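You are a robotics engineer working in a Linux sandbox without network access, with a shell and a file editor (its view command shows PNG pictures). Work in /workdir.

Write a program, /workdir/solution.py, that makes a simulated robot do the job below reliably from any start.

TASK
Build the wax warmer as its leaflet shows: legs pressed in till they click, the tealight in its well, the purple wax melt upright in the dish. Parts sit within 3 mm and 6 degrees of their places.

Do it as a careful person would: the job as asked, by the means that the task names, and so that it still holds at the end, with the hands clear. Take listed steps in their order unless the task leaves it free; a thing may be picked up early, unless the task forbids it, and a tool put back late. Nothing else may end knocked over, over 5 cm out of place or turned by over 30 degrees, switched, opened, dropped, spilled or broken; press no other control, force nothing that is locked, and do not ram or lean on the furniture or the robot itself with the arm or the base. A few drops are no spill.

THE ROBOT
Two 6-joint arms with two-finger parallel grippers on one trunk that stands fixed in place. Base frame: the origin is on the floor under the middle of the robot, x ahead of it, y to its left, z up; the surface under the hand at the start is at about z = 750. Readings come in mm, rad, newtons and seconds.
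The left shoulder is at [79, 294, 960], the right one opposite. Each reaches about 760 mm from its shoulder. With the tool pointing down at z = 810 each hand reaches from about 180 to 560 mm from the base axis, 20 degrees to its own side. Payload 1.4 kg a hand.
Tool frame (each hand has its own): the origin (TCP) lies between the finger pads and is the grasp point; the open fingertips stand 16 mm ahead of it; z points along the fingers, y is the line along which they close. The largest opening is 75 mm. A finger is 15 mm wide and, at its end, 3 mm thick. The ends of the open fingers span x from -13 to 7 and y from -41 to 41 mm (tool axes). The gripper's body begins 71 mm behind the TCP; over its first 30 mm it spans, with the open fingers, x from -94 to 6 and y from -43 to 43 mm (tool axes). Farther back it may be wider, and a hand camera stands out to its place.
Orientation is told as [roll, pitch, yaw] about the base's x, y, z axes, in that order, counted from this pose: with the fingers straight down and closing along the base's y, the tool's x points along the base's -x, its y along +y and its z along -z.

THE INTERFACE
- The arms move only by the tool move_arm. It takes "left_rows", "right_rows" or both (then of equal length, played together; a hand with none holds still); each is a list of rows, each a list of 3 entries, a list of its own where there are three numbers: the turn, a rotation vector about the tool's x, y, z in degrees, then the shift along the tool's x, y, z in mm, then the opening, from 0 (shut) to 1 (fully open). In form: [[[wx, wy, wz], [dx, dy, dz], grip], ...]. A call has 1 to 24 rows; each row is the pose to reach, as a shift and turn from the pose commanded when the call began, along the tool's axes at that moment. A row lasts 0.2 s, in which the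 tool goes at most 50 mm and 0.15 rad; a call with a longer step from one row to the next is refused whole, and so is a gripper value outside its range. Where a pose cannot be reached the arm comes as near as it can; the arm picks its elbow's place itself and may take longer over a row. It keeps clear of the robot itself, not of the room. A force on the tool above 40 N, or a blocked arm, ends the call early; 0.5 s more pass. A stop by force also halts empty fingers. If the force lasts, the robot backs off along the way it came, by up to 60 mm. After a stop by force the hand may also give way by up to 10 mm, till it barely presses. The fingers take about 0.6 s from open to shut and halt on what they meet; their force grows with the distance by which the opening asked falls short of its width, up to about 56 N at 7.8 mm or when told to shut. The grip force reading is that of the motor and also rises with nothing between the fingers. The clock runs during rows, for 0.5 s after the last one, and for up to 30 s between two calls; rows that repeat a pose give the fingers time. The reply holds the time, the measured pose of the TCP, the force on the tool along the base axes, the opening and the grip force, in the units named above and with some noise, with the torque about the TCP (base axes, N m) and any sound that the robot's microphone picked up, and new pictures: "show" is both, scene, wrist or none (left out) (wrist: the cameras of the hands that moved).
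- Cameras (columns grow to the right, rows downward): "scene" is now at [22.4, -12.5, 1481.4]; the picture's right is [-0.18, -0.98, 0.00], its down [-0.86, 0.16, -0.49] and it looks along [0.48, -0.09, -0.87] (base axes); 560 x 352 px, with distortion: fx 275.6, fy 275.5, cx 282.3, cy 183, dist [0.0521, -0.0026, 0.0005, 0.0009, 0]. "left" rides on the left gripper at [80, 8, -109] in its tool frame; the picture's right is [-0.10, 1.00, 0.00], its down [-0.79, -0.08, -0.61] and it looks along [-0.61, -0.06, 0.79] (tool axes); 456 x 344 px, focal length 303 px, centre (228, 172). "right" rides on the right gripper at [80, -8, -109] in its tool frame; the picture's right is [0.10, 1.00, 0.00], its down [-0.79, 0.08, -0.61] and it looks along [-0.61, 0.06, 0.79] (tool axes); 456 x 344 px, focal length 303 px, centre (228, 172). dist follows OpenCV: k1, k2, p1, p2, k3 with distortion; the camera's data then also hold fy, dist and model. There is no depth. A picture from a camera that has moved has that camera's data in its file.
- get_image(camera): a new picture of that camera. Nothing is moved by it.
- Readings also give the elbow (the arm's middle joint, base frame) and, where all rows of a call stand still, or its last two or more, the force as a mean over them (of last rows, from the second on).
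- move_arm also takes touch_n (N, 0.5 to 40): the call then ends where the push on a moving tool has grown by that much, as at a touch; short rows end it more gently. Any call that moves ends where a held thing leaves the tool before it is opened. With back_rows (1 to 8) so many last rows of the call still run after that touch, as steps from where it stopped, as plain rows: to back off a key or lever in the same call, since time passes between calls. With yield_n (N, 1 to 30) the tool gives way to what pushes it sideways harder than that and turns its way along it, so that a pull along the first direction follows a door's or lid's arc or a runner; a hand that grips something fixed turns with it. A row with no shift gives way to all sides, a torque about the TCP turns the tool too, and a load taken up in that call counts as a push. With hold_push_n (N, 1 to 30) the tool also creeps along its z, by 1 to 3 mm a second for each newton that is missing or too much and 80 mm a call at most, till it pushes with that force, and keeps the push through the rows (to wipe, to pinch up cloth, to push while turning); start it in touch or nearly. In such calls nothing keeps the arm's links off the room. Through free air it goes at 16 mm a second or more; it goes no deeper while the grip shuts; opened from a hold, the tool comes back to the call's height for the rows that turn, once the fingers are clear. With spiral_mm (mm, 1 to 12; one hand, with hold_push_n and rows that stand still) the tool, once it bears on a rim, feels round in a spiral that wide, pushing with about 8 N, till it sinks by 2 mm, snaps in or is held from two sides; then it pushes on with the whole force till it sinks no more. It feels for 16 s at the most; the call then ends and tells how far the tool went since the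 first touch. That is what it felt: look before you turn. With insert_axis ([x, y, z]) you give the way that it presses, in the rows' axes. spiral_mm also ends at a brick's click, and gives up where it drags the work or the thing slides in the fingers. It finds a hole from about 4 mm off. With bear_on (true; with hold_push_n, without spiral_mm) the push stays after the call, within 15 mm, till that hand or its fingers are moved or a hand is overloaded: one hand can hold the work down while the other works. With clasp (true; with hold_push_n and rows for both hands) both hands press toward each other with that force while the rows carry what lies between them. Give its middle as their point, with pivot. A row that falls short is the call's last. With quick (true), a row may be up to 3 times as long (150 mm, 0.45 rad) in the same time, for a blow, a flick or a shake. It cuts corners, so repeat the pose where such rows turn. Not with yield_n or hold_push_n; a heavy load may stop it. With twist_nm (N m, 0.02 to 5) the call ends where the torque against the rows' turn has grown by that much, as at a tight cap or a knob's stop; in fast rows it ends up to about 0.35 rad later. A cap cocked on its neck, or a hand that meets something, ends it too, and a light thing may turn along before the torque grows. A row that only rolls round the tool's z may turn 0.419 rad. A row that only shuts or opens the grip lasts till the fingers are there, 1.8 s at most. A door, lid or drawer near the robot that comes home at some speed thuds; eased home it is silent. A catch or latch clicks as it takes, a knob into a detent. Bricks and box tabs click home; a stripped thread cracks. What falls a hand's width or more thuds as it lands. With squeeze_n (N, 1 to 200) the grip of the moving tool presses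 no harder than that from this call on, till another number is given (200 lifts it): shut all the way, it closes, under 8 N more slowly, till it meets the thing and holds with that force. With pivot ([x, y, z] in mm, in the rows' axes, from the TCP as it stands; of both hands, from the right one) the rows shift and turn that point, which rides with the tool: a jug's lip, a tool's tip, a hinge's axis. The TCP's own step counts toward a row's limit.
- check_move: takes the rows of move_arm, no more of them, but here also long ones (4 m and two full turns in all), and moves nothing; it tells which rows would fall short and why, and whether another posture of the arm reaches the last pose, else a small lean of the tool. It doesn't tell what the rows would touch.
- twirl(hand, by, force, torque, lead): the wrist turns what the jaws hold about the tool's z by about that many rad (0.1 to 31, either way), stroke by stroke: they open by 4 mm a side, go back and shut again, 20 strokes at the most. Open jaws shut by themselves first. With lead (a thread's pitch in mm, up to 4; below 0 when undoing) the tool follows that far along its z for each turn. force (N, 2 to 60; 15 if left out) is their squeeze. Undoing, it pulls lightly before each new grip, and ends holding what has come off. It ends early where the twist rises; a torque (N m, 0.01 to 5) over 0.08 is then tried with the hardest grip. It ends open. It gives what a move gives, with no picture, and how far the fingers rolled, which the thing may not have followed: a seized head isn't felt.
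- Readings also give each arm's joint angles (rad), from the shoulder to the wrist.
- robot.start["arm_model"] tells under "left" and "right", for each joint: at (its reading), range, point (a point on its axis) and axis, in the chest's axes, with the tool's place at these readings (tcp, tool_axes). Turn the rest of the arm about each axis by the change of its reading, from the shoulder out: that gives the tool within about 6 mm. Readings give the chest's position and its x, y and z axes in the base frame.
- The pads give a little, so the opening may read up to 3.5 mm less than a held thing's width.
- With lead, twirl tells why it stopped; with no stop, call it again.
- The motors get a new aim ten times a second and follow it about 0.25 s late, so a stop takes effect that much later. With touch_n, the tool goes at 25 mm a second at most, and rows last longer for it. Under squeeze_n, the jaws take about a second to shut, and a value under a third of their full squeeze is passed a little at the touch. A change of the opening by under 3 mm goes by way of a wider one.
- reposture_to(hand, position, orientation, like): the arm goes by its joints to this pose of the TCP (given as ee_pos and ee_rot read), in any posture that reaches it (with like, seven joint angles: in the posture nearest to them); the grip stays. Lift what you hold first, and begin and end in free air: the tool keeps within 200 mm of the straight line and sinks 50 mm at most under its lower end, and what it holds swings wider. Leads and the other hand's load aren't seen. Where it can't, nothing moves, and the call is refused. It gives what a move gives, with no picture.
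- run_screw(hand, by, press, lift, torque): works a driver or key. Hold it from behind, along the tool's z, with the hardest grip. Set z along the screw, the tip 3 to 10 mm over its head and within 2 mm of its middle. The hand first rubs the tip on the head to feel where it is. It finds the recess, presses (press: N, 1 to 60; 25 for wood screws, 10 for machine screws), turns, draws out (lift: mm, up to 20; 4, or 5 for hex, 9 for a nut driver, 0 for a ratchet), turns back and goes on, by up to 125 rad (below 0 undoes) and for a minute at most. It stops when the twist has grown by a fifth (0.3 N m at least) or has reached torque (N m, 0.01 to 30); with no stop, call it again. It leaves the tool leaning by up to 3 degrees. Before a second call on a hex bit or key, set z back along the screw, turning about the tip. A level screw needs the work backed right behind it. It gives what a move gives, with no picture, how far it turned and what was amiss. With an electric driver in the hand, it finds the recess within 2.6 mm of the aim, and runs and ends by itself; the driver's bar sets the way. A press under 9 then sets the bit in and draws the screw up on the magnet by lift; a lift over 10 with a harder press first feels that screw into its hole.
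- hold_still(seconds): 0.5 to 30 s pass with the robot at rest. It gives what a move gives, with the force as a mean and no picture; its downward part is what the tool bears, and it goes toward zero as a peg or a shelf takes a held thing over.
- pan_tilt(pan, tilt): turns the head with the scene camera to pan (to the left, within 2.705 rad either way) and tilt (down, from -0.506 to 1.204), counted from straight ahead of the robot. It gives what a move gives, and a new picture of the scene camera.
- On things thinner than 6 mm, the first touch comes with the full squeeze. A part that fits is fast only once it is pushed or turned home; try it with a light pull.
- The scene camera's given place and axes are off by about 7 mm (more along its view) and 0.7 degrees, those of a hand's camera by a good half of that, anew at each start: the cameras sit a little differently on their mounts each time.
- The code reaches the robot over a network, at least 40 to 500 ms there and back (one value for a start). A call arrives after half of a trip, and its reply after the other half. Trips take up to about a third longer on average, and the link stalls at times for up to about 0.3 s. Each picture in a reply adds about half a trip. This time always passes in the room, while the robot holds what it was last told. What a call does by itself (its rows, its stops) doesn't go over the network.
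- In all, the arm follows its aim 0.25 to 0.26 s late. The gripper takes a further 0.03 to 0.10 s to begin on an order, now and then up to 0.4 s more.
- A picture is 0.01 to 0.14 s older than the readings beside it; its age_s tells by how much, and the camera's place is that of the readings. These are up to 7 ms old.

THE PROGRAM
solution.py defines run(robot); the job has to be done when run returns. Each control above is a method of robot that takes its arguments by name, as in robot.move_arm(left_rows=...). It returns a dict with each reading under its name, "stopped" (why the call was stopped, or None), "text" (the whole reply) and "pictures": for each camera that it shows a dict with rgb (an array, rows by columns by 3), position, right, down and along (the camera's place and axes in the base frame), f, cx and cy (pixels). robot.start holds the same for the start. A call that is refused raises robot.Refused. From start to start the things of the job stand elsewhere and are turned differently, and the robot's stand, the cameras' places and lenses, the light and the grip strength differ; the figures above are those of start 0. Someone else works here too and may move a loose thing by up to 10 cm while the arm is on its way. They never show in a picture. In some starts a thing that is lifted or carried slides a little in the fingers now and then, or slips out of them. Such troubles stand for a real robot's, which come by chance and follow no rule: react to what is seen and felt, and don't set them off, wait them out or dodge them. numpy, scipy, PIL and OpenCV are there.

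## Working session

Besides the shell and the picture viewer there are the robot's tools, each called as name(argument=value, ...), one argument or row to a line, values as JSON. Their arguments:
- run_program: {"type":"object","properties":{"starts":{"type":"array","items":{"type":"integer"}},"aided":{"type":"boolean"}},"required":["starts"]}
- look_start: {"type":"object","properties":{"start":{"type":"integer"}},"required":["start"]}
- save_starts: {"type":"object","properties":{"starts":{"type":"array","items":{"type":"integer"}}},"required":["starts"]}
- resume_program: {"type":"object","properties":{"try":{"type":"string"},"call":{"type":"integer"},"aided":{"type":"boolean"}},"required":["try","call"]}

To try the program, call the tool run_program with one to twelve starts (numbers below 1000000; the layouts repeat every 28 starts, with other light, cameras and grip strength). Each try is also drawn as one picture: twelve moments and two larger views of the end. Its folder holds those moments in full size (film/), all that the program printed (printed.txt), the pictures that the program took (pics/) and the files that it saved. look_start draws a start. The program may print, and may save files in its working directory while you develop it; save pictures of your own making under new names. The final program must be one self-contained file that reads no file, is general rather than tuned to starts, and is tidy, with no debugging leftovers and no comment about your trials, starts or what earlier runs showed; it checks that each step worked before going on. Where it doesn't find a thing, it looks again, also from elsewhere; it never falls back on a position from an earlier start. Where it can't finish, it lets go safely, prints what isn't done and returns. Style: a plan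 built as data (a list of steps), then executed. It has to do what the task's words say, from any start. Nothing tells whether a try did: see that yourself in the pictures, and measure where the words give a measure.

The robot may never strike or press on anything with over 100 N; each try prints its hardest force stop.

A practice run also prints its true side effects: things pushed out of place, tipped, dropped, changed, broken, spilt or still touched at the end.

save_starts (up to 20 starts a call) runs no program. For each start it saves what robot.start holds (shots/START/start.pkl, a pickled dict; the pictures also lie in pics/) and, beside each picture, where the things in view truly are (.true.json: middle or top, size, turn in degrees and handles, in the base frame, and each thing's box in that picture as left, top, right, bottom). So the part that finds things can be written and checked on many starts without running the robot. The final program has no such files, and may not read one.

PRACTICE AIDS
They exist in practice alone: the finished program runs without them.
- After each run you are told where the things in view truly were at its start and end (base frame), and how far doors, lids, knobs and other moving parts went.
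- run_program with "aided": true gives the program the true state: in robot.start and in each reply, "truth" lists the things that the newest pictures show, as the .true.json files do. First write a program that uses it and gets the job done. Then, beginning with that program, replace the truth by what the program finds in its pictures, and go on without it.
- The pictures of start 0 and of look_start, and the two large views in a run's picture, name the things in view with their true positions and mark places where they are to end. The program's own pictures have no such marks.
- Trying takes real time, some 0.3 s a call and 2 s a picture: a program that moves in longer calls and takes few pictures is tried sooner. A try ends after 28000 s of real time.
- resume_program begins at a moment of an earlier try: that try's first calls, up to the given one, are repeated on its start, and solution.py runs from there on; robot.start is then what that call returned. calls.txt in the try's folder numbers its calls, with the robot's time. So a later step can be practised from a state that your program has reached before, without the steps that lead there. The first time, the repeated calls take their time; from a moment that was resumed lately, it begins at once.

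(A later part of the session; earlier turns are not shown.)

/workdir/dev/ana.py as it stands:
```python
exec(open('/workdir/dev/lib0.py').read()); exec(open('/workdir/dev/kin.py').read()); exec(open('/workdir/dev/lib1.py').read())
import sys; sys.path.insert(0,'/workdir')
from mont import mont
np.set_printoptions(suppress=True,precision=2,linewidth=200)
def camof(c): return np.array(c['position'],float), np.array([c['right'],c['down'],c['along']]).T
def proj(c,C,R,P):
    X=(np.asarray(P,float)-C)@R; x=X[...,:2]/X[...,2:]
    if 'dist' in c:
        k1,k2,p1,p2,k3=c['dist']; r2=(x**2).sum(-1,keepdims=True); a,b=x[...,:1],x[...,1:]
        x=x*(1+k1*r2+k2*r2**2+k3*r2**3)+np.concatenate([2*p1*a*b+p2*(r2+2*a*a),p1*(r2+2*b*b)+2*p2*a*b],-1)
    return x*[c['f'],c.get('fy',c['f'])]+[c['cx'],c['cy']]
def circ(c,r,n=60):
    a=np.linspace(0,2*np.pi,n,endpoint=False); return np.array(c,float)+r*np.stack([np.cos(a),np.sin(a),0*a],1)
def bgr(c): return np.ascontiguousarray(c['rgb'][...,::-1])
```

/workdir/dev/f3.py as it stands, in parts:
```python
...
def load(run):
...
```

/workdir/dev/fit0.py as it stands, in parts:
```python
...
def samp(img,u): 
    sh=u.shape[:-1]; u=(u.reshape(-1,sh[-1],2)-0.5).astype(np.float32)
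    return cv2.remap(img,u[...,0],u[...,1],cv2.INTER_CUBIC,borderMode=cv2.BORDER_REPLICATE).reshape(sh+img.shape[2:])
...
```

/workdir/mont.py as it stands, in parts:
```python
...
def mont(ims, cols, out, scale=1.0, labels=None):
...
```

run_program(
  starts=[29,31,33,34,37,39,40,44,45],
  aided=true,
)

```text
start 29: the program ran to its end; ended at 7 s after 5 calls; force stops 0; side effects: none; picture: runs/010_start29/film.png
truly, at the start (base frame, mm): warmer base middle [519.0, -101.0, 761.0], turned 72.0 degrees; beeswax tealight middle [343.0, -426.0, 758.0], turned -101.0 degrees; dish ring middle [365.0, 86.0, 768.0], turned -39.0 degrees; warmer dish middle [325.0, -329.0, 763.0], turned -123.0 degrees; wax melt middle [343.0, -211.0, 762.0], turned 40.0 degrees; warmer leg middle [487.0, 112.0, 810.0], turned 115.0 degrees; warmer leg middle [508.0, 66.0, 810.0], turned 115.0 degrees; warmer leg middle [530.0, 21.0, 810.0], turned 115.0 degrees; wick pin middle [229.0, 471.0, 807.0], turned 90.0 degrees; pin block middle [230.0, 470.0, 767.0], turned -90.0 degrees; ball mould leaflet middle [439.0, 610.0, 883.0], turned -90.0 degrees; wax warmer leaflet middle [535.0, -400.0, 883.0], turned -90.0 degrees; ring rest middle [365.0, 86.0, 757.0], turned -59.0 degrees; leg block middle [508.0, 66.0, 761.0], turned -65.0 degrees
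truly, at the end (base frame, mm): warmer base middle [519.0, -101.0, 761.0], turned 72.0 degrees; beeswax tealight middle [343.0, -426.0, 758.0], turned -101.0 degrees; dish ring middle [365.0, 86.0, 768.0], turned -39.0 degrees; warmer dish middle [325.0, -329.0, 763.0], turned -123.0 degrees; wax melt middle [343.0, -211.0, 762.0], turned 40.0 degrees; warmer leg middle [487.0, 112.0, 810.0], turned 115.0 degrees; warmer leg middle [508.0, 66.0, 810.0], turned 115.0 degrees; warmer leg middle [530.0, 21.0, 810.0], turned 115.0 degrees; wick pin middle [229.0, 471.0, 807.0], turned 90.0 degrees; pin block middle [230.0, 470.0, 767.0], turned -90.0 degrees; ball mould leaflet middle [439.0, 610.0, 883.0], turned -90.0 degrees; wax warmer leaflet middle [535.0, -400.0, 883.0], turned -90.0 degrees

start 31: the program ran to its end; ended at 10 s after 5 calls; force stops 0; side effects: none; picture: runs/010_start31/film.png
truly, at the start (base frame, mm): warmer base middle [489.0, -113.0, 761.0], turned 71.0 degrees; beeswax tealight middle [363.0, -160.0, 758.0], turned -133.0 degrees; dish ring middle [434.0, 39.0, 768.0], turned -91.0 degrees; warmer dish middle [456.0, -360.0, 763.0], turned -45.0 degrees; wax melt middle [392.0, -284.0, 762.0], turned -105.0 degrees; warmer leg middle [665.0, 17.0, 810.0], turned 70.0 degrees; warmer leg middle [648.0, -30.0, 810.0], turned 70.0 degrees; warmer leg middle [631.0, -77.0, 810.0], turned 70.0 degrees; ring rest middle [434.0, 39.0, 757.0], turned -111.0 degrees; wick pin middle [329.0, 471.0, 807.0], turned 90.0 degrees
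truly, at the end (base frame, mm): warmer base middle [489.0, -113.0, 761.0], turned 71.0 degrees; beeswax tealight middle [363.0, -160.0, 758.0], turned -133.0 degrees; dish ring middle [434.0, 39.0, 768.0], turned -91.0 degrees; warmer dish middle [456.0, -360.0, 763.0], turned -45.0 degrees; wax melt middle [392.0, -284.0, 762.0], turned -105.0 degrees; warmer leg middle [665.0, 17.0, 810.0], turned 70.0 degrees; warmer leg middle [648.0, -30.0, 810.0], turned 70.0 degrees; warmer leg middle [631.0, -77.0, 810.0], turned 70.0 degrees; wick pin middle [329.0, 471.0, 807.0], turned 90.0 degrees; clamp ring middle [200.0, 485.0, 767.0], turned 90.0 degrees; upper mould half middle [170.0, 600.0, 774.0], turned 90.0 degrees; pin block middle [330.0, 470.0, 767.0], turned -90.0 degrees; ball mould leaflet middle [539.0, 610.0, 883.0], turned -90.0 degrees

start 33: the program ran to its end; ended at 9 s after 5 calls; force stops 0; side effects: none; picture: runs/010_start33/film.png
truly, at the start (base frame, mm): warmer base middle [477.0, -95.0, 761.0], turned -113.0 degrees; beeswax tealight middle [361.0, -135.0, 758.0], turned 104.0 degrees; dish ring middle [368.0, 94.0, 768.0], turned -79.0 degrees; warmer dish middle [365.0, -313.0, 763.0], turned 11.0 degrees; wax melt middle [554.0, 58.0, 762.0], turned 133.0 degrees; warmer leg middle [479.0, 154.0, 810.0], turned 87.0 degrees; warmer leg middle [476.0, 104.0, 810.0], turned 87.0 degrees; warmer leg middle [474.0, 54.0, 810.0], turned 87.0 degrees; ring rest middle [368.0, 94.0, 757.0], turned -99.0 degrees; leg block middle [476.0, 104.0, 761.0], turned -93.0 degrees; wick pin middle [229.0, 471.0, 807.0], turned 90.0 degrees; pin block middle [230.0, 470.0, 767.0], turned -90.0 degrees; wax warmer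 leaflet middle [524.0, -406.0, 883.0], turned -91.0 degrees; clamp ring middle [100.0, 485.0, 767.0], turned 90.0 degrees
truly, at the end (base frame, mm): warmer base middle [477.0, -95.0, 761.0], turned -113.0 degrees; beeswax tealight middle [361.0, -135.0, 758.0], turned 104.0 degrees; dish ring middle [368.0, 94.0, 768.0], turned -79.0 degrees; warmer dish middle [365.0, -313.0, 763.0], turned 11.0 degrees; wax melt middle [554.0, 58.0, 762.0], turned 133.0 degrees; warmer leg middle [479.0, 154.0, 810.0], turned 87.0 degrees; warmer leg middle [476.0, 104.0, 810.0], turned 87.0 degrees; warmer leg middle [474.0, 54.0, 810.0], turned 87.0 degrees; wick pin middle [229.0, 471.0, 807.0], turned 90.0 degrees; pin block middle [230.0, 470.0, 767.0], turned -90.0 degrees; ball mould leaflet middle [439.0, 610.0, 883.0], turned -90.0 degrees; wax warmer leaflet middle [524.0, -406.0, 883.0], turned -91.0 degrees

start 34: the program ran to its end; ended at 8 s after 5 calls; force stops 0; side effects: none; picture: runs/010_start34/film.png
truly, at the start (base frame, mm): warmer base middle [432.0, -12.0, 761.0], turned 175.0 degrees; beeswax tealight middle [220.0, -301.0, 758.0], turned 103.0 degrees; dish ring middle [228.0, 161.0, 768.0], turned -59.0 degrees; warmer dish middle [224.0, -166.0, 763.0], turned -11.0 degrees; wax melt middle [365.0, 88.0, 762.0], turned 103.0 degrees; warmer leg middle [391.0, 255.0, 810.0], turned 88.0 degrees; warmer leg middle [390.0, 205.0, 810.0], turned 88.0 degrees; warmer leg middle [388.0, 155.0, 810.0], turned 88.0 degrees; leg block middle [390.0, 205.0, 761.0], turned -92.0 degrees; ring rest middle [228.0, 161.0, 757.0], turned -79.0 degrees; wax warmer leaflet middle [441.0, -306.0, 883.0], turned -88.0 degrees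; wick pin middle [129.0, 571.0, 807.0], turned 90.0 degrees; pin block middle [130.0, 570.0, 767.0], turned -90.0 degrees
truly, at the end (base frame, mm): warmer base middle [432.0, -12.0, 761.0], turned 175.0 degrees; beeswax tealight middle [220.0, -301.0, 758.0], turned 103.0 degrees; dish ring middle [228.0, 161.0, 768.0], turned -59.0 degrees; warmer dish middle [224.0, -166.0, 763.0], turned -11.0 degrees; wax melt middle [365.0, 88.0, 762.0], turned 103.0 degrees; warmer leg middle [391.0, 255.0, 810.0], turned 88.0 degrees; warmer leg middle [390.0, 205.0, 810.0], turned 88.0 degrees; warmer leg middle [388.0, 155.0, 810.0], turned 88.0 degrees; pin block middle [130.0, 570.0, 767.0], turned -90.0 degrees; clamp ring middle [0.0, 585.0, 767.0], turned 90.0 degrees; ball mould leaflet middle [338.0, 710.0, 883.0], turned -90.0 degrees; mould tube middle [162.0, -777.0, 809.0], turned 90.0 degrees; mould tube middle [218.0, -777.0, 809.0], turned 90.0 degrees; wax warmer leaflet middle [441.0, -306.0, 883.0], turned -88.0 degrees; mould tube middle [162.0, -833.0, 809.0], turned 90.0 degrees; tube block middle [190.0, -805.0, 761.0], turned -90.0 degrees

start 37: the program ran to its end; ended at 7 s after 5 calls; force stops 0; side effects: none; picture: runs/010_start37/film.png
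truly, at the start (base frame, mm): warmer base middle [468.0, -224.0, 761.0], turned 87.0 degrees; beeswax tealight middle [329.0, -125.0, 758.0], turned -131.0 degrees; dish ring middle [478.0, -54.0, 768.0], turned -105.0 degrees; warmer dish middle [364.0, -437.0, 763.0], turned -65.0 degrees; wax melt middle [437.0, -321.0, 762.0], turned 167.0 degrees; warmer leg middle [599.0, -86.0, 810.0], turned 85.0 degrees; warmer leg middle [594.0, -136.0, 810.0], turned 85.0 degrees; warmer leg middle [590.0, -186.0, 810.0], turned 85.0 degrees; wick pin middle [279.0, 371.0, 807.0], turned 90.0 degrees; pin block middle [280.0, 370.0, 767.0], turned -90.0 degrees; ball mould leaflet middle [489.0, 510.0, 883.0], turned -90.0 degrees; wax warmer leaflet middle [592.0, -507.0, 883.0], turned -89.0 degrees; ring rest middle [478.0, -54.0, 757.0], turned -125.0 degrees; leg block middle [594.0, -136.0, 761.0], turned -95.0 degrees
truly, at the end (base frame, mm): warmer base middle [468.0, -224.0, 761.0], turned 87.0 degrees; beeswax tealight middle [329.0, -125.0, 758.0], turned -131.0 degrees; dish ring middle [478.0, -54.0, 768.0], turned -105.0 degrees; warmer dish middle [364.0, -437.0, 763.0], turned -65.0 degrees; wax melt middle [437.0, -321.0, 762.0], turned 167.0 degrees; warmer leg middle [599.0, -86.0, 810.0], turned 85.0 degrees; warmer leg middle [594.0, -136.0, 810.0], turned 85.0 degrees; warmer leg middle [590.0, -186.0, 810.0], turned 85.0 degrees; wick pin middle [279.0, 371.0, 807.0], turned 90.0 degrees; pin block middle [280.0, 370.0, 767.0], turned -90.0 degrees; ball mould leaflet middle [489.0, 510.0, 883.0], turned -90.0 degrees

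start 39: the program ran to its end; ended at 8 s after 5 calls; force stops 0; side effects: none; picture: runs/010_start39/film.png
truly, at the start (base frame, mm): warmer base middle [537.0, -201.0, 761.0], turned 104.0 degrees; beeswax tealight middle [384.0, -180.0, 758.0], turned -19.0 degrees; dish ring middle [464.0, 23.0, 768.0], turned -50.0 degrees; warmer dish middle [382.0, -494.0, 763.0], turned -63.0 degrees; wax melt middle [361.0, -55.0, 762.0], turned 87.0 degrees; warmer leg middle [645.0, 10.0, 810.0], turned 92.0 degrees; warmer leg middle [647.0, -40.0, 810.0], turned 92.0 degrees; warmer leg middle [649.0, -90.0, 810.0], turned 92.0 degrees; ring rest middle [464.0, 23.0, 757.0], turned -70.0 degrees; wick pin middle [279.0, 371.0, 807.0], turned 90.0 degrees; pin block middle [280.0, 370.0, 767.0], turned -90.0 degrees; wax warmer leaflet middle [570.0, -500.0, 883.0], turned -87.0 degrees; leg block middle [647.0, -40.0, 761.0], turned -88.0 degrees
truly, at the end (base frame, mm): warmer base middle [537.0, -201.0, 761.0], turned 104.0 degrees; beeswax tealight middle [384.0, -180.0, 758.0], turned -19.0 degrees; dish ring middle [464.0, 23.0, 768.0], turned -50.0 degrees; warmer dish middle [382.0, -494.0, 763.0], turned -63.0 degrees; wax melt middle [361.0, -55.0, 762.0], turned 87.0 degrees; warmer leg middle [645.0, 10.0, 810.0], turned 92.0 degrees; warmer leg middle [647.0, -40.0, 810.0], turned 92.0 degrees; warmer leg middle [649.0, -90.0, 810.0], turned 92.0 degrees; wick pin middle [279.0, 371.0, 807.0], turned 90.0 degrees; pin block middle [280.0, 370.0, 767.0], turned -90.0 degrees; ball mould leaflet middle [489.0, 510.0, 883.0], turned -90.0 degrees

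start 40: the program ran to its end; ended at 9 s after 5 calls; force stops 0; side effects: none; picture: runs/010_start40/film.png
truly, at the start (base frame, mm): warmer base middle [528.0, -138.0, 761.0], turned 2.0 degrees; beeswax tealight middle [471.0, -378.0, 758.0], turned 144.0 degrees; dish ring middle [511.0, 92.0, 768.0], turned -97.0 degrees; warmer dish middle [464.0, -286.0, 763.0], turned 39.0 degrees; wax melt middle [394.0, -409.0, 762.0], turned -122.0 degrees; warmer leg middle [689.0, 29.0, 810.0], turned 71.0 degrees; warmer leg middle [673.0, -19.0, 810.0], turned 71.0 degrees; warmer leg middle [656.0, -66.0, 810.0], turned 71.0 degrees; wick pin middle [329.0, 421.0, 807.0], turned 90.0 degrees; pin block middle [330.0, 420.0, 767.0], turned -90.0 degrees; clamp ring middle [200.0, 435.0, 767.0], turned 90.0 degrees; upper mould half middle [170.0, 550.0, 774.0], turned 90.0 degrees; ball mould leaflet middle [538.0, 560.0, 883.0], turned -90.0 degrees; seal rest middle [290.0, 710.0, 761.0], turned 90.0 degrees; wax warmer leaflet middle [637.0, -430.0, 883.0], turned -89.0 degrees; ring rest middle [511.0, 92.0, 757.0], turned -117.0 degrees
truly, at the end (base frame, mm): warmer base middle [528.0, -138.0, 761.0], turned 2.0 degrees; beeswax tealight middle [471.0, -378.0, 758.0], turned 144.0 degrees; dish ring middle [511.0, 92.0, 768.0], turned -97.0 degrees; warmer dish middle [464.0, -286.0, 763.0], turned 39.0 degrees; wax melt middle [394.0, -409.0, 762.0], turned -122.0 degrees; warmer leg middle [689.0, 29.0, 810.0], turned 71.0 degrees; warmer leg middle [673.0, -19.0, 810.0], turned 71.0 degrees; warmer leg middle [656.0, -66.0, 810.0], turned 71.0 degrees; wick pin middle [329.0, 421.0, 807.0], turned 90.0 degrees; clamp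 ring middle [200.0, 435.0, 767.0], turned 90.0 degrees; upper mould half middle [170.0, 550.0, 774.0], turned 90.0 degrees; pin block middle [330.0, 420.0, 767.0], turned -90.0 degrees; seal rest middle [290.0, 710.0, 761.0], turned 90.0 degrees; ball mould leaflet middle [538.0, 560.0, 883.0], turned -90.0 degrees

start 44: the program ran to its end; ended at 9 s after 5 calls; force stops 0; side effects: none; picture: runs/010_start44/film.png
truly, at the start (base frame, mm): warmer base middle [515.0, -24.0, 761.0], turned -80.0 degrees; beeswax tealight middle [415.0, -145.0, 758.0], turned -10.0 degrees; dish ring middle [396.0, 132.0, 768.0], turned -58.0 degrees; warmer dish middle [385.0, -327.0, 763.0], turned 78.0 degrees; wax melt middle [460.0, -337.0, 762.0], turned 139.0 degrees; warmer leg middle [529.0, 185.0, 810.0], turned 102.0 degrees; warmer leg middle [539.0, 136.0, 810.0], turned 102.0 degrees; warmer leg middle [549.0, 87.0, 810.0], turned 102.0 degrees; ring rest middle [396.0, 132.0, 757.0], turned -78.0 degrees; leg block middle [539.0, 136.0, 761.0], turned -78.0 degrees; wax warmer leaflet middle [594.0, -360.0, 883.0], turned -90.0 degrees
truly, at the end (base frame, mm): warmer base middle [515.0, -24.0, 761.0], turned -80.0 degrees; beeswax tealight middle [415.0, -145.0, 758.0], turned -10.0 degrees; dish ring middle [396.0, 132.0, 768.0], turned -58.0 degrees; warmer dish middle [385.0, -327.0, 763.0], turned 78.0 degrees; wax melt middle [460.0, -337.0, 762.0], turned 139.0 degrees; warmer leg middle [529.0, 185.0, 810.0], turned 102.0 degrees; warmer leg middle [539.0, 136.0, 810.0], turned 102.0 degrees; warmer leg middle [549.0, 87.0, 810.0], turned 102.0 degrees; wick pin middle [279.0, 521.0, 807.0], turned 90.0 degrees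; clamp ring middle [150.0, 535.0, 767.0], turned 90.0 degrees; pin block middle [280.0, 520.0, 767.0], turned -90.0 degrees; ball mould leaflet middle [489.0, 660.0, 883.0], turned -90.0 degrees; mould tube middle [312.0, -827.0, 809.0], turned 90.0 degrees

start 45: the program ran to its end; ended at 8 s after 5 calls; force stops 0; side effects: none; picture: runs/010_start45/film.png
truly, at the start (base frame, mm): warmer base middle [497.0, -85.0, 761.0], turned 170.0 degrees; beeswax tealight middle [273.0, -203.0, 758.0], turned -155.0 degrees; dish ring middle [309.0, 57.0, 768.0], turned -84.0 degrees; warmer dish middle [272.0, -129.0, 763.0], turned -100.0 degrees; wax melt middle [535.0, 31.0, 762.0], turned -158.0 degrees; warmer leg middle [434.0, 148.0, 810.0], turned 85.0 degrees; warmer leg middle [429.0, 98.0, 810.0], turned 85.0 degrees; warmer leg middle [425.0, 48.0, 810.0], turned 85.0 degrees; ring rest middle [309.0, 57.0, 757.0], turned -104.0 degrees; leg block middle [429.0, 98.0, 761.0], turned -95.0 degrees; pin block middle [180.0, 470.0, 767.0], turned -90.0 degrees; wax warmer leaflet middle [466.0, -389.0, 883.0], turned -99.0 degrees
truly, at the end (base frame, mm): warmer base middle [497.0, -85.0, 761.0], turned 170.0 degrees; beeswax tealight middle [273.0, -203.0, 758.0], turned -155.0 degrees; dish ring middle [309.0, 57.0, 768.0], turned -84.0 degrees; warmer dish middle [272.0, -129.0, 763.0], turned -100.0 degrees; wax melt middle [535.0, 31.0, 762.0], turned -158.0 degrees; warmer leg middle [434.0, 148.0, 810.0], turned 85.0 degrees; warmer leg middle [429.0, 98.0, 810.0], turned 85.0 degrees; warmer leg middle [425.0, 48.0, 810.0], turned 85.0 degrees; wick pin middle [179.0, 471.0, 807.0], turned 90.0 degrees; pin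 block middle [180.0, 470.0, 767.0], turned -90.0 degrees; clamp ring middle [50.0, 485.0, 767.0], turned 90.0 degrees; ball mould leaflet middle [388.0, 610.0, 883.0], turned -90.0 degrees; wax warmer leaflet middle [466.0, -389.0, 883.0], turned -99.0 degrees
```

```bash
cd /workdir; python3 - <<'E'
exec(open('dev/fit0.py').read())
ims=[];ss=[29, 31, 33, 34, 37, 39, 40, 44, 45]
for s in ss:
    L=pickle.load(open(f'runs/010_start{s}/log.pkl','rb')); c=L[-1]['r']['pictures']['scene']; C,R=camof(c)
    X,Y=np.meshgrid(np.arange(900,50,-2.5),np.arange(750,-800,-2.5),indexing='ij')
    im=np.clip(samp(bgr(c).astype(np.float32),proj(c,C,R,np.stack([X,Y,0*X+750],-1))),0,255).astype(np.uint8)
    im[::40,::4]=(0,255,255); im[::4,20::40]=(0,255,255); ims.append(im)
    print(s,open(f'runs/010_start{s}/dbg.txt').read().count('reach'),c['rgb'].shape,c['f'],[(t['name'][-6:],t['centre'][:2]) for t in L[-1]['r']['truth'] if t['name'] in('warmer base','wax melt') or 'leaflet' in t['name']])
mont(ims,3,'v/a.png',1,ss)
E
```

```text
29 1 (352, 560, 3) 244.3 [('r base', [519.0, -101.0]), ('x melt', [343.0, -211.0]), ('eaflet', [439.0, 610.0]), ('eaflet', [535.0, -400.0])]
31 1 (352, 560, 3) 289.7 [('r base', [489.0, -113.0]), ('x melt', [392.0, -284.0]), ('eaflet', [539.0, 610.0])]
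33 0 (352, 560, 3) 223.2 [('r base', [477.0, -95.0]), ('x melt', [554.0, 58.0]), ('eaflet', [439.0, 610.0]), ('eaflet', [524.0, -406.0])]
34 0 (352, 560, 3) 254.0 [('r base', [432.0, -12.0]), ('x melt', [365.0, 88.0]), ('eaflet', [338.0, 710.0]), ('eaflet', [441.0, -306.0])]
37 0 (352, 560, 3) 287.5 [('r base', [468.0, -224.0]), ('x melt', [437.0, -321.0]), ('eaflet', [489.0, 510.0])]
39 0 (352, 560, 3) 299.0 [('r base', [537.0, -201.0]), ('x melt', [361.0, -55.0]), ('eaflet', [489.0, 510.0])]
40 0 (352, 560, 3) 286.8 [('r base', [528.0, -138.0]), ('x melt', [394.0, -409.0]), ('eaflet', [538.0, 560.0])]
44 2 (352, 560, 3) 247.9 [('r base', [515.0, -24.0]), ('x melt', [460.0, -337.0]), ('eaflet', [489.0, 660.0])]
45 0 (352, 560, 3) 232.8 [('r base', [497.0, -85.0]), ('x melt', [535.0, 31.0]), ('eaflet', [388.0, 610.0]), ('eaflet', [466.0, -389.0])]
```

```bash
cd /workdir; ls; ls dev runs shots; cat dev/lib0.py dev/kin.py dev/lib1.py
```

```text
dev
mont.py
pics
runs
shots
solution.py
start0
v
dev:
ana.py
e1.py
e2.py
e3.py
e4.py
e5.py
e6.py
f1.py
f2.py
f3.py
f4.py
f5.py
f6.py
fit0.py
fits.pkl
fits2.pkl
k0.py
kin.py
lib0.py
lib1.py
r1.py

runs:
002_start1
004_start0
005_start0
005_start2
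006_start0
006_start14
006_start2
006_start8
007_start14
008_start14
009_start0
010_start29
010_start31
010_start33
010_start34
010_start37
010_start39
010_start40
010_start44
010_start45

shots:
0
1
10
11
12
13
14
15
16
17
2
3
4
5
6
7
8
9
import numpy as np, cv2, pickle, json, time
from scipy.spatial.transform import Rotation as Rot
R0=np.diag([-1.,1.,-1.])
def rpy2R(r): return Rot.from_euler('xyz',r).as_matrix()@R0
def R2rpy(R): return Rot.from_matrix(R@R0).as_euler('xyz')
def ori(yaw=0,pitch=0,roll=0):
    return rpy2R(np.radians([roll,pitch,yaw]))
LOG=[]
class Arm:
    def __init__(s,robot,side):
        s.robot=robot; s.side=side; s.last=robot.start
        s.p=np.array(robot.start[side+'_ee_pos'],float); s.R=rpy2R(robot.start[side+'_ee_rot']); s.g=1.0
    def rows(s,p,R,g,step=40,turn=0.12,hold=0):
        d=s.R.T@(np.array(p,float)-s.p); w=Rot.from_matrix(s.R.T@R).as_rotvec()
        n=int(max(1,np.ceil(np.linalg.norm(d)/step),np.ceil(np.linalg.norm(w)/turn)))
        rows=[[list(np.degrees(w*k/n)),list(d*k/n),g] for k in range(1,n+1)]
        return rows+[rows[-1]]*hold
    def go(s,p=None,R=None,g=None,step=40,turn=0.12,hold=0,**kw):
        p=s.p if p is None else np.array(p,float); R=s.R if R is None else R; g=s.g if g is None else g
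        rows=s.rows(p,R,g,step,turn,hold)
        if len(rows)>24:
            Rm=s.R@Rot.from_rotvec(Rot.from_matrix(s.R.T@R).as_rotvec()/2).as_matrix()
            s.go((s.p+p)/2,Rm,g,step,turn)
            return s.go(p,R,g,step,turn,hold,**kw)
        r=s.robot.move_arm(**{s.side+'_rows':rows},**kw)
        s.p,s.R,s.g=p,R,g; s.last=r
        LOG.append(dict(side=s.side,p=p,R=R,g=g,r=r,kw=kw))
        print(s.side,'cmd',p.round(1),np.degrees(R2rpy(R)).round(1),'->',r[s.side+'_ee_pos'],np.degrees(r[s.side+'_ee_rot']).round(1),'F',r[s.side+'_force'],'w',r[s.side+'_gripper_width'],r[s.side+'_finger_force'],r['stopped'],r['time_s'])
        return r
def dump():
    pickle.dump(LOG,open('log.pkl','wb'))
SG={'left':1.0,'right':-1.0}
def rx(a): c,s=np.cos(a),np.sin(a); return np.array([[1,0,0],[0,c,-s],[0,s,c]])
def ry(a): c,s=np.cos(a),np.sin(a); return np.array([[c,0,s],[0,1,0],[-s,0,c]])
def rz(a): c,s=np.cos(a),np.sin(a); return np.array([[c,-s,0],[s,c,0],[0,0,1]])
LIM=np.array([[-2.583,3.019],[-1.535,2.059],[0.035,3.054],[-1.535,1.535],[0.035,3.106],[-2.059,2.059]])
TCP_W=np.array([44,0,166.3])
def q6(r,side):
    q=r[side+'_joint angles']; return np.array(q[:2]+q[3:])
def chain(side,q):
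    s=SG[side]; o=np.array([60,300*s,960.]); Z=rz(-s*q[0])
    p2=o+Z@[20,0,0]; A=Z@ry(q[1]); p3=p2+A@[0,0,264]
    B=A@ry(q[2]-np.pi/2); p4=p3+B@[245,0,60]
    C=B@ry(q[3]-np.pi/2); p5=p4+C@[0,0,-74]
    D=C@rx(s*(q[4]-np.pi/2)); R=D@rz(s*q[5])@R0
    return np.array([o,p2,p3,p4,p5,p5]),np.array([[0,0,-s],Z[:,1],Z[:,1],Z[:,1],s*C[:,0],s*D[:,2]]),p5+R@TCP_W,R
def fk(side,q): return chain(side,q)[2:]
def ik(side,p,R):
    s=SG[side]; W=p-R@TCP_W-[60,300*s,960.]
    psi=np.arctan2(W[1],W[0]); M=rz(-psi)@R@R0
    b=np.arcsin(-M[1,2]); a=np.arctan2(M[0,2],M[2,2]); c=np.arctan2(M[1,0],M[1,1])
    u=np.hypot(W[0],W[1])-20+74*np.sin(a); v=W[2]+74*np.cos(a)
    l1,l2=264,np.hypot(245,60); cb=(u*u+v*v-l1*l1-l2*l2)/(2*l1*l2)
    if abs(cb)>1: return None
    bend=np.arccos(cb); q2=np.arctan2(u,v)-np.arctan2(l2*np.sin(bend),l1+l2*cb)
    q3=bend+np.arctan2(60,245)
    return np.array([-s*psi,q2,q3,a-q2-q3+np.pi,s*b+np.pi/2,s*c])
def margin(side,p,R):
    q=ik(side,np.array(p,float),R)
    if q is None: return -1
    return min((q-LIM[:,0]).min(),(LIM[:,1]-q).min(),q[2]-0.24)
def head(side,p):
    return np.degrees(np.arctan2(p[1]-300*SG[side],p[0]-60))
LOG=[]; TXT=[]
def say(*a): TXT.append(' '.join(str(x) for x in a))
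def dump():
    pickle.dump(LOG,open('log.pkl','wb')); open('dbg.txt','w').write('\n'.join(TXT))
def rv(w): return Rot.from_rotvec(w).as_matrix()
def logr(R): return Rot.from_matrix(R).as_rotvec()
class Arm:
    def __init__(s,robot,side):
        s.robot=robot; s.side=side; s.last=robot.start; s.g=robot.start[side+'_gripper_width']/75 if robot.start[side+'_finger_force']<3 else 0.0
        s.g=min(1.0,s.g)
        s.p,s.R=s.meas()
        c=robot.start['pictures'].get(side)
        if c:
            s.cp=s.R.T@(c['position']-s.p); s.cR=s.R.T@np.array([c['right'],c['down'],c['along']]).T
    def meas(s): return np.array(s.last[s.side+'_ee_pos'],float), rpy2R(s.last[s.side+'_ee_rot'])
    def play(s,poses,g=None,**kw):
        g=s.g if g is None else g
        while poses:
            now,poses=poses[:24],poses[24:]
            rows=[[np.degrees(logr(s.R.T@R)).tolist(),(s.R.T@(p-s.p)).tolist(),g] for p,R in now]
            r=s.robot.move_arm(**{s.side+'_rows':rows},**({} if poses else kw))
            s.p,s.R=now[-1]; s.g=g; s.last=r
            extra=[x for x in r['text'].split('\n') if not x.startswith(('left_','right_','chest','head','time','left joints','right joints'))]
            LOG.append(dict(side=s.side,p=s.p,R=s.R,g=g,r=r,kw=kw))
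            say(len(LOG),s.side,'cmd',s.p.round(1),np.degrees(R2rpy(s.R)).round(1),'->',r[s.side+'_ee_pos'],np.degrees(r[s.side+'_ee_rot']).round(1),'F',r[s.side+'_force'],'w',r[s.side+'_gripper_width'],r[s.side+'_finger_force'],r['stopped'],r['time_s'],extra)
            if r['stopped'] or 'out of reach' in r['text']:
                s.p,s.R=s.meas(); break
        return r
    def go(s,p=None,R=None,g=None,step=40,turn=0.12,hold=0,**kw):
        p=s.p if p is None else np.array(p,float); R=s.R if R is None else R
        w=logr(s.R.T@R); n=int(max(1,np.ceil(np.linalg.norm(p-s.p)/step),np.ceil(np.linalg.norm(w)/turn)))
        poses=[(s.p+(p-s.p)*k/n,s.R@rv(w*k/n)) for k in range(1,n+1)]
        return s.play(poses+poses[-1:]*hold,g,**kw)
    def jpath(s,p,R):
        q0=ik(s.side,s.p,s.R); q1=ik(s.side,np.array(p,float),R)
        for n in range(1,80):
            P=[fk(s.side,q0+(q1-q0)*k/n) for k in range(n+1)]
            if all(np.linalg.norm(a[0]-b[0])<42 and np.linalg.norm(logr(a[1].T@b[1]))<0.13 for a,b in zip(P,P[1:])): return P[1:]
    def jgo(s,p,R,g=None,hold=0,**kw):
        P=s.jpath(p,R); return s.play(P+P[-1:]*hold,g,**kw)
    def view(s,target,dist,R,px=(228,80)):
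        d=np.array([(px[0]-228)/303,(px[1]-172)/303,1]); d/=np.linalg.norm(d)
        return np.array(target,float)-R@(s.cp+s.cR@d*dist)
def T(r,name): return [t for t in r['truth'] if t['name']==name]
def park(a):
    sg=SG[a.side]; a.jgo([200,520*sg,1020],ori(55*sg,-10))
```

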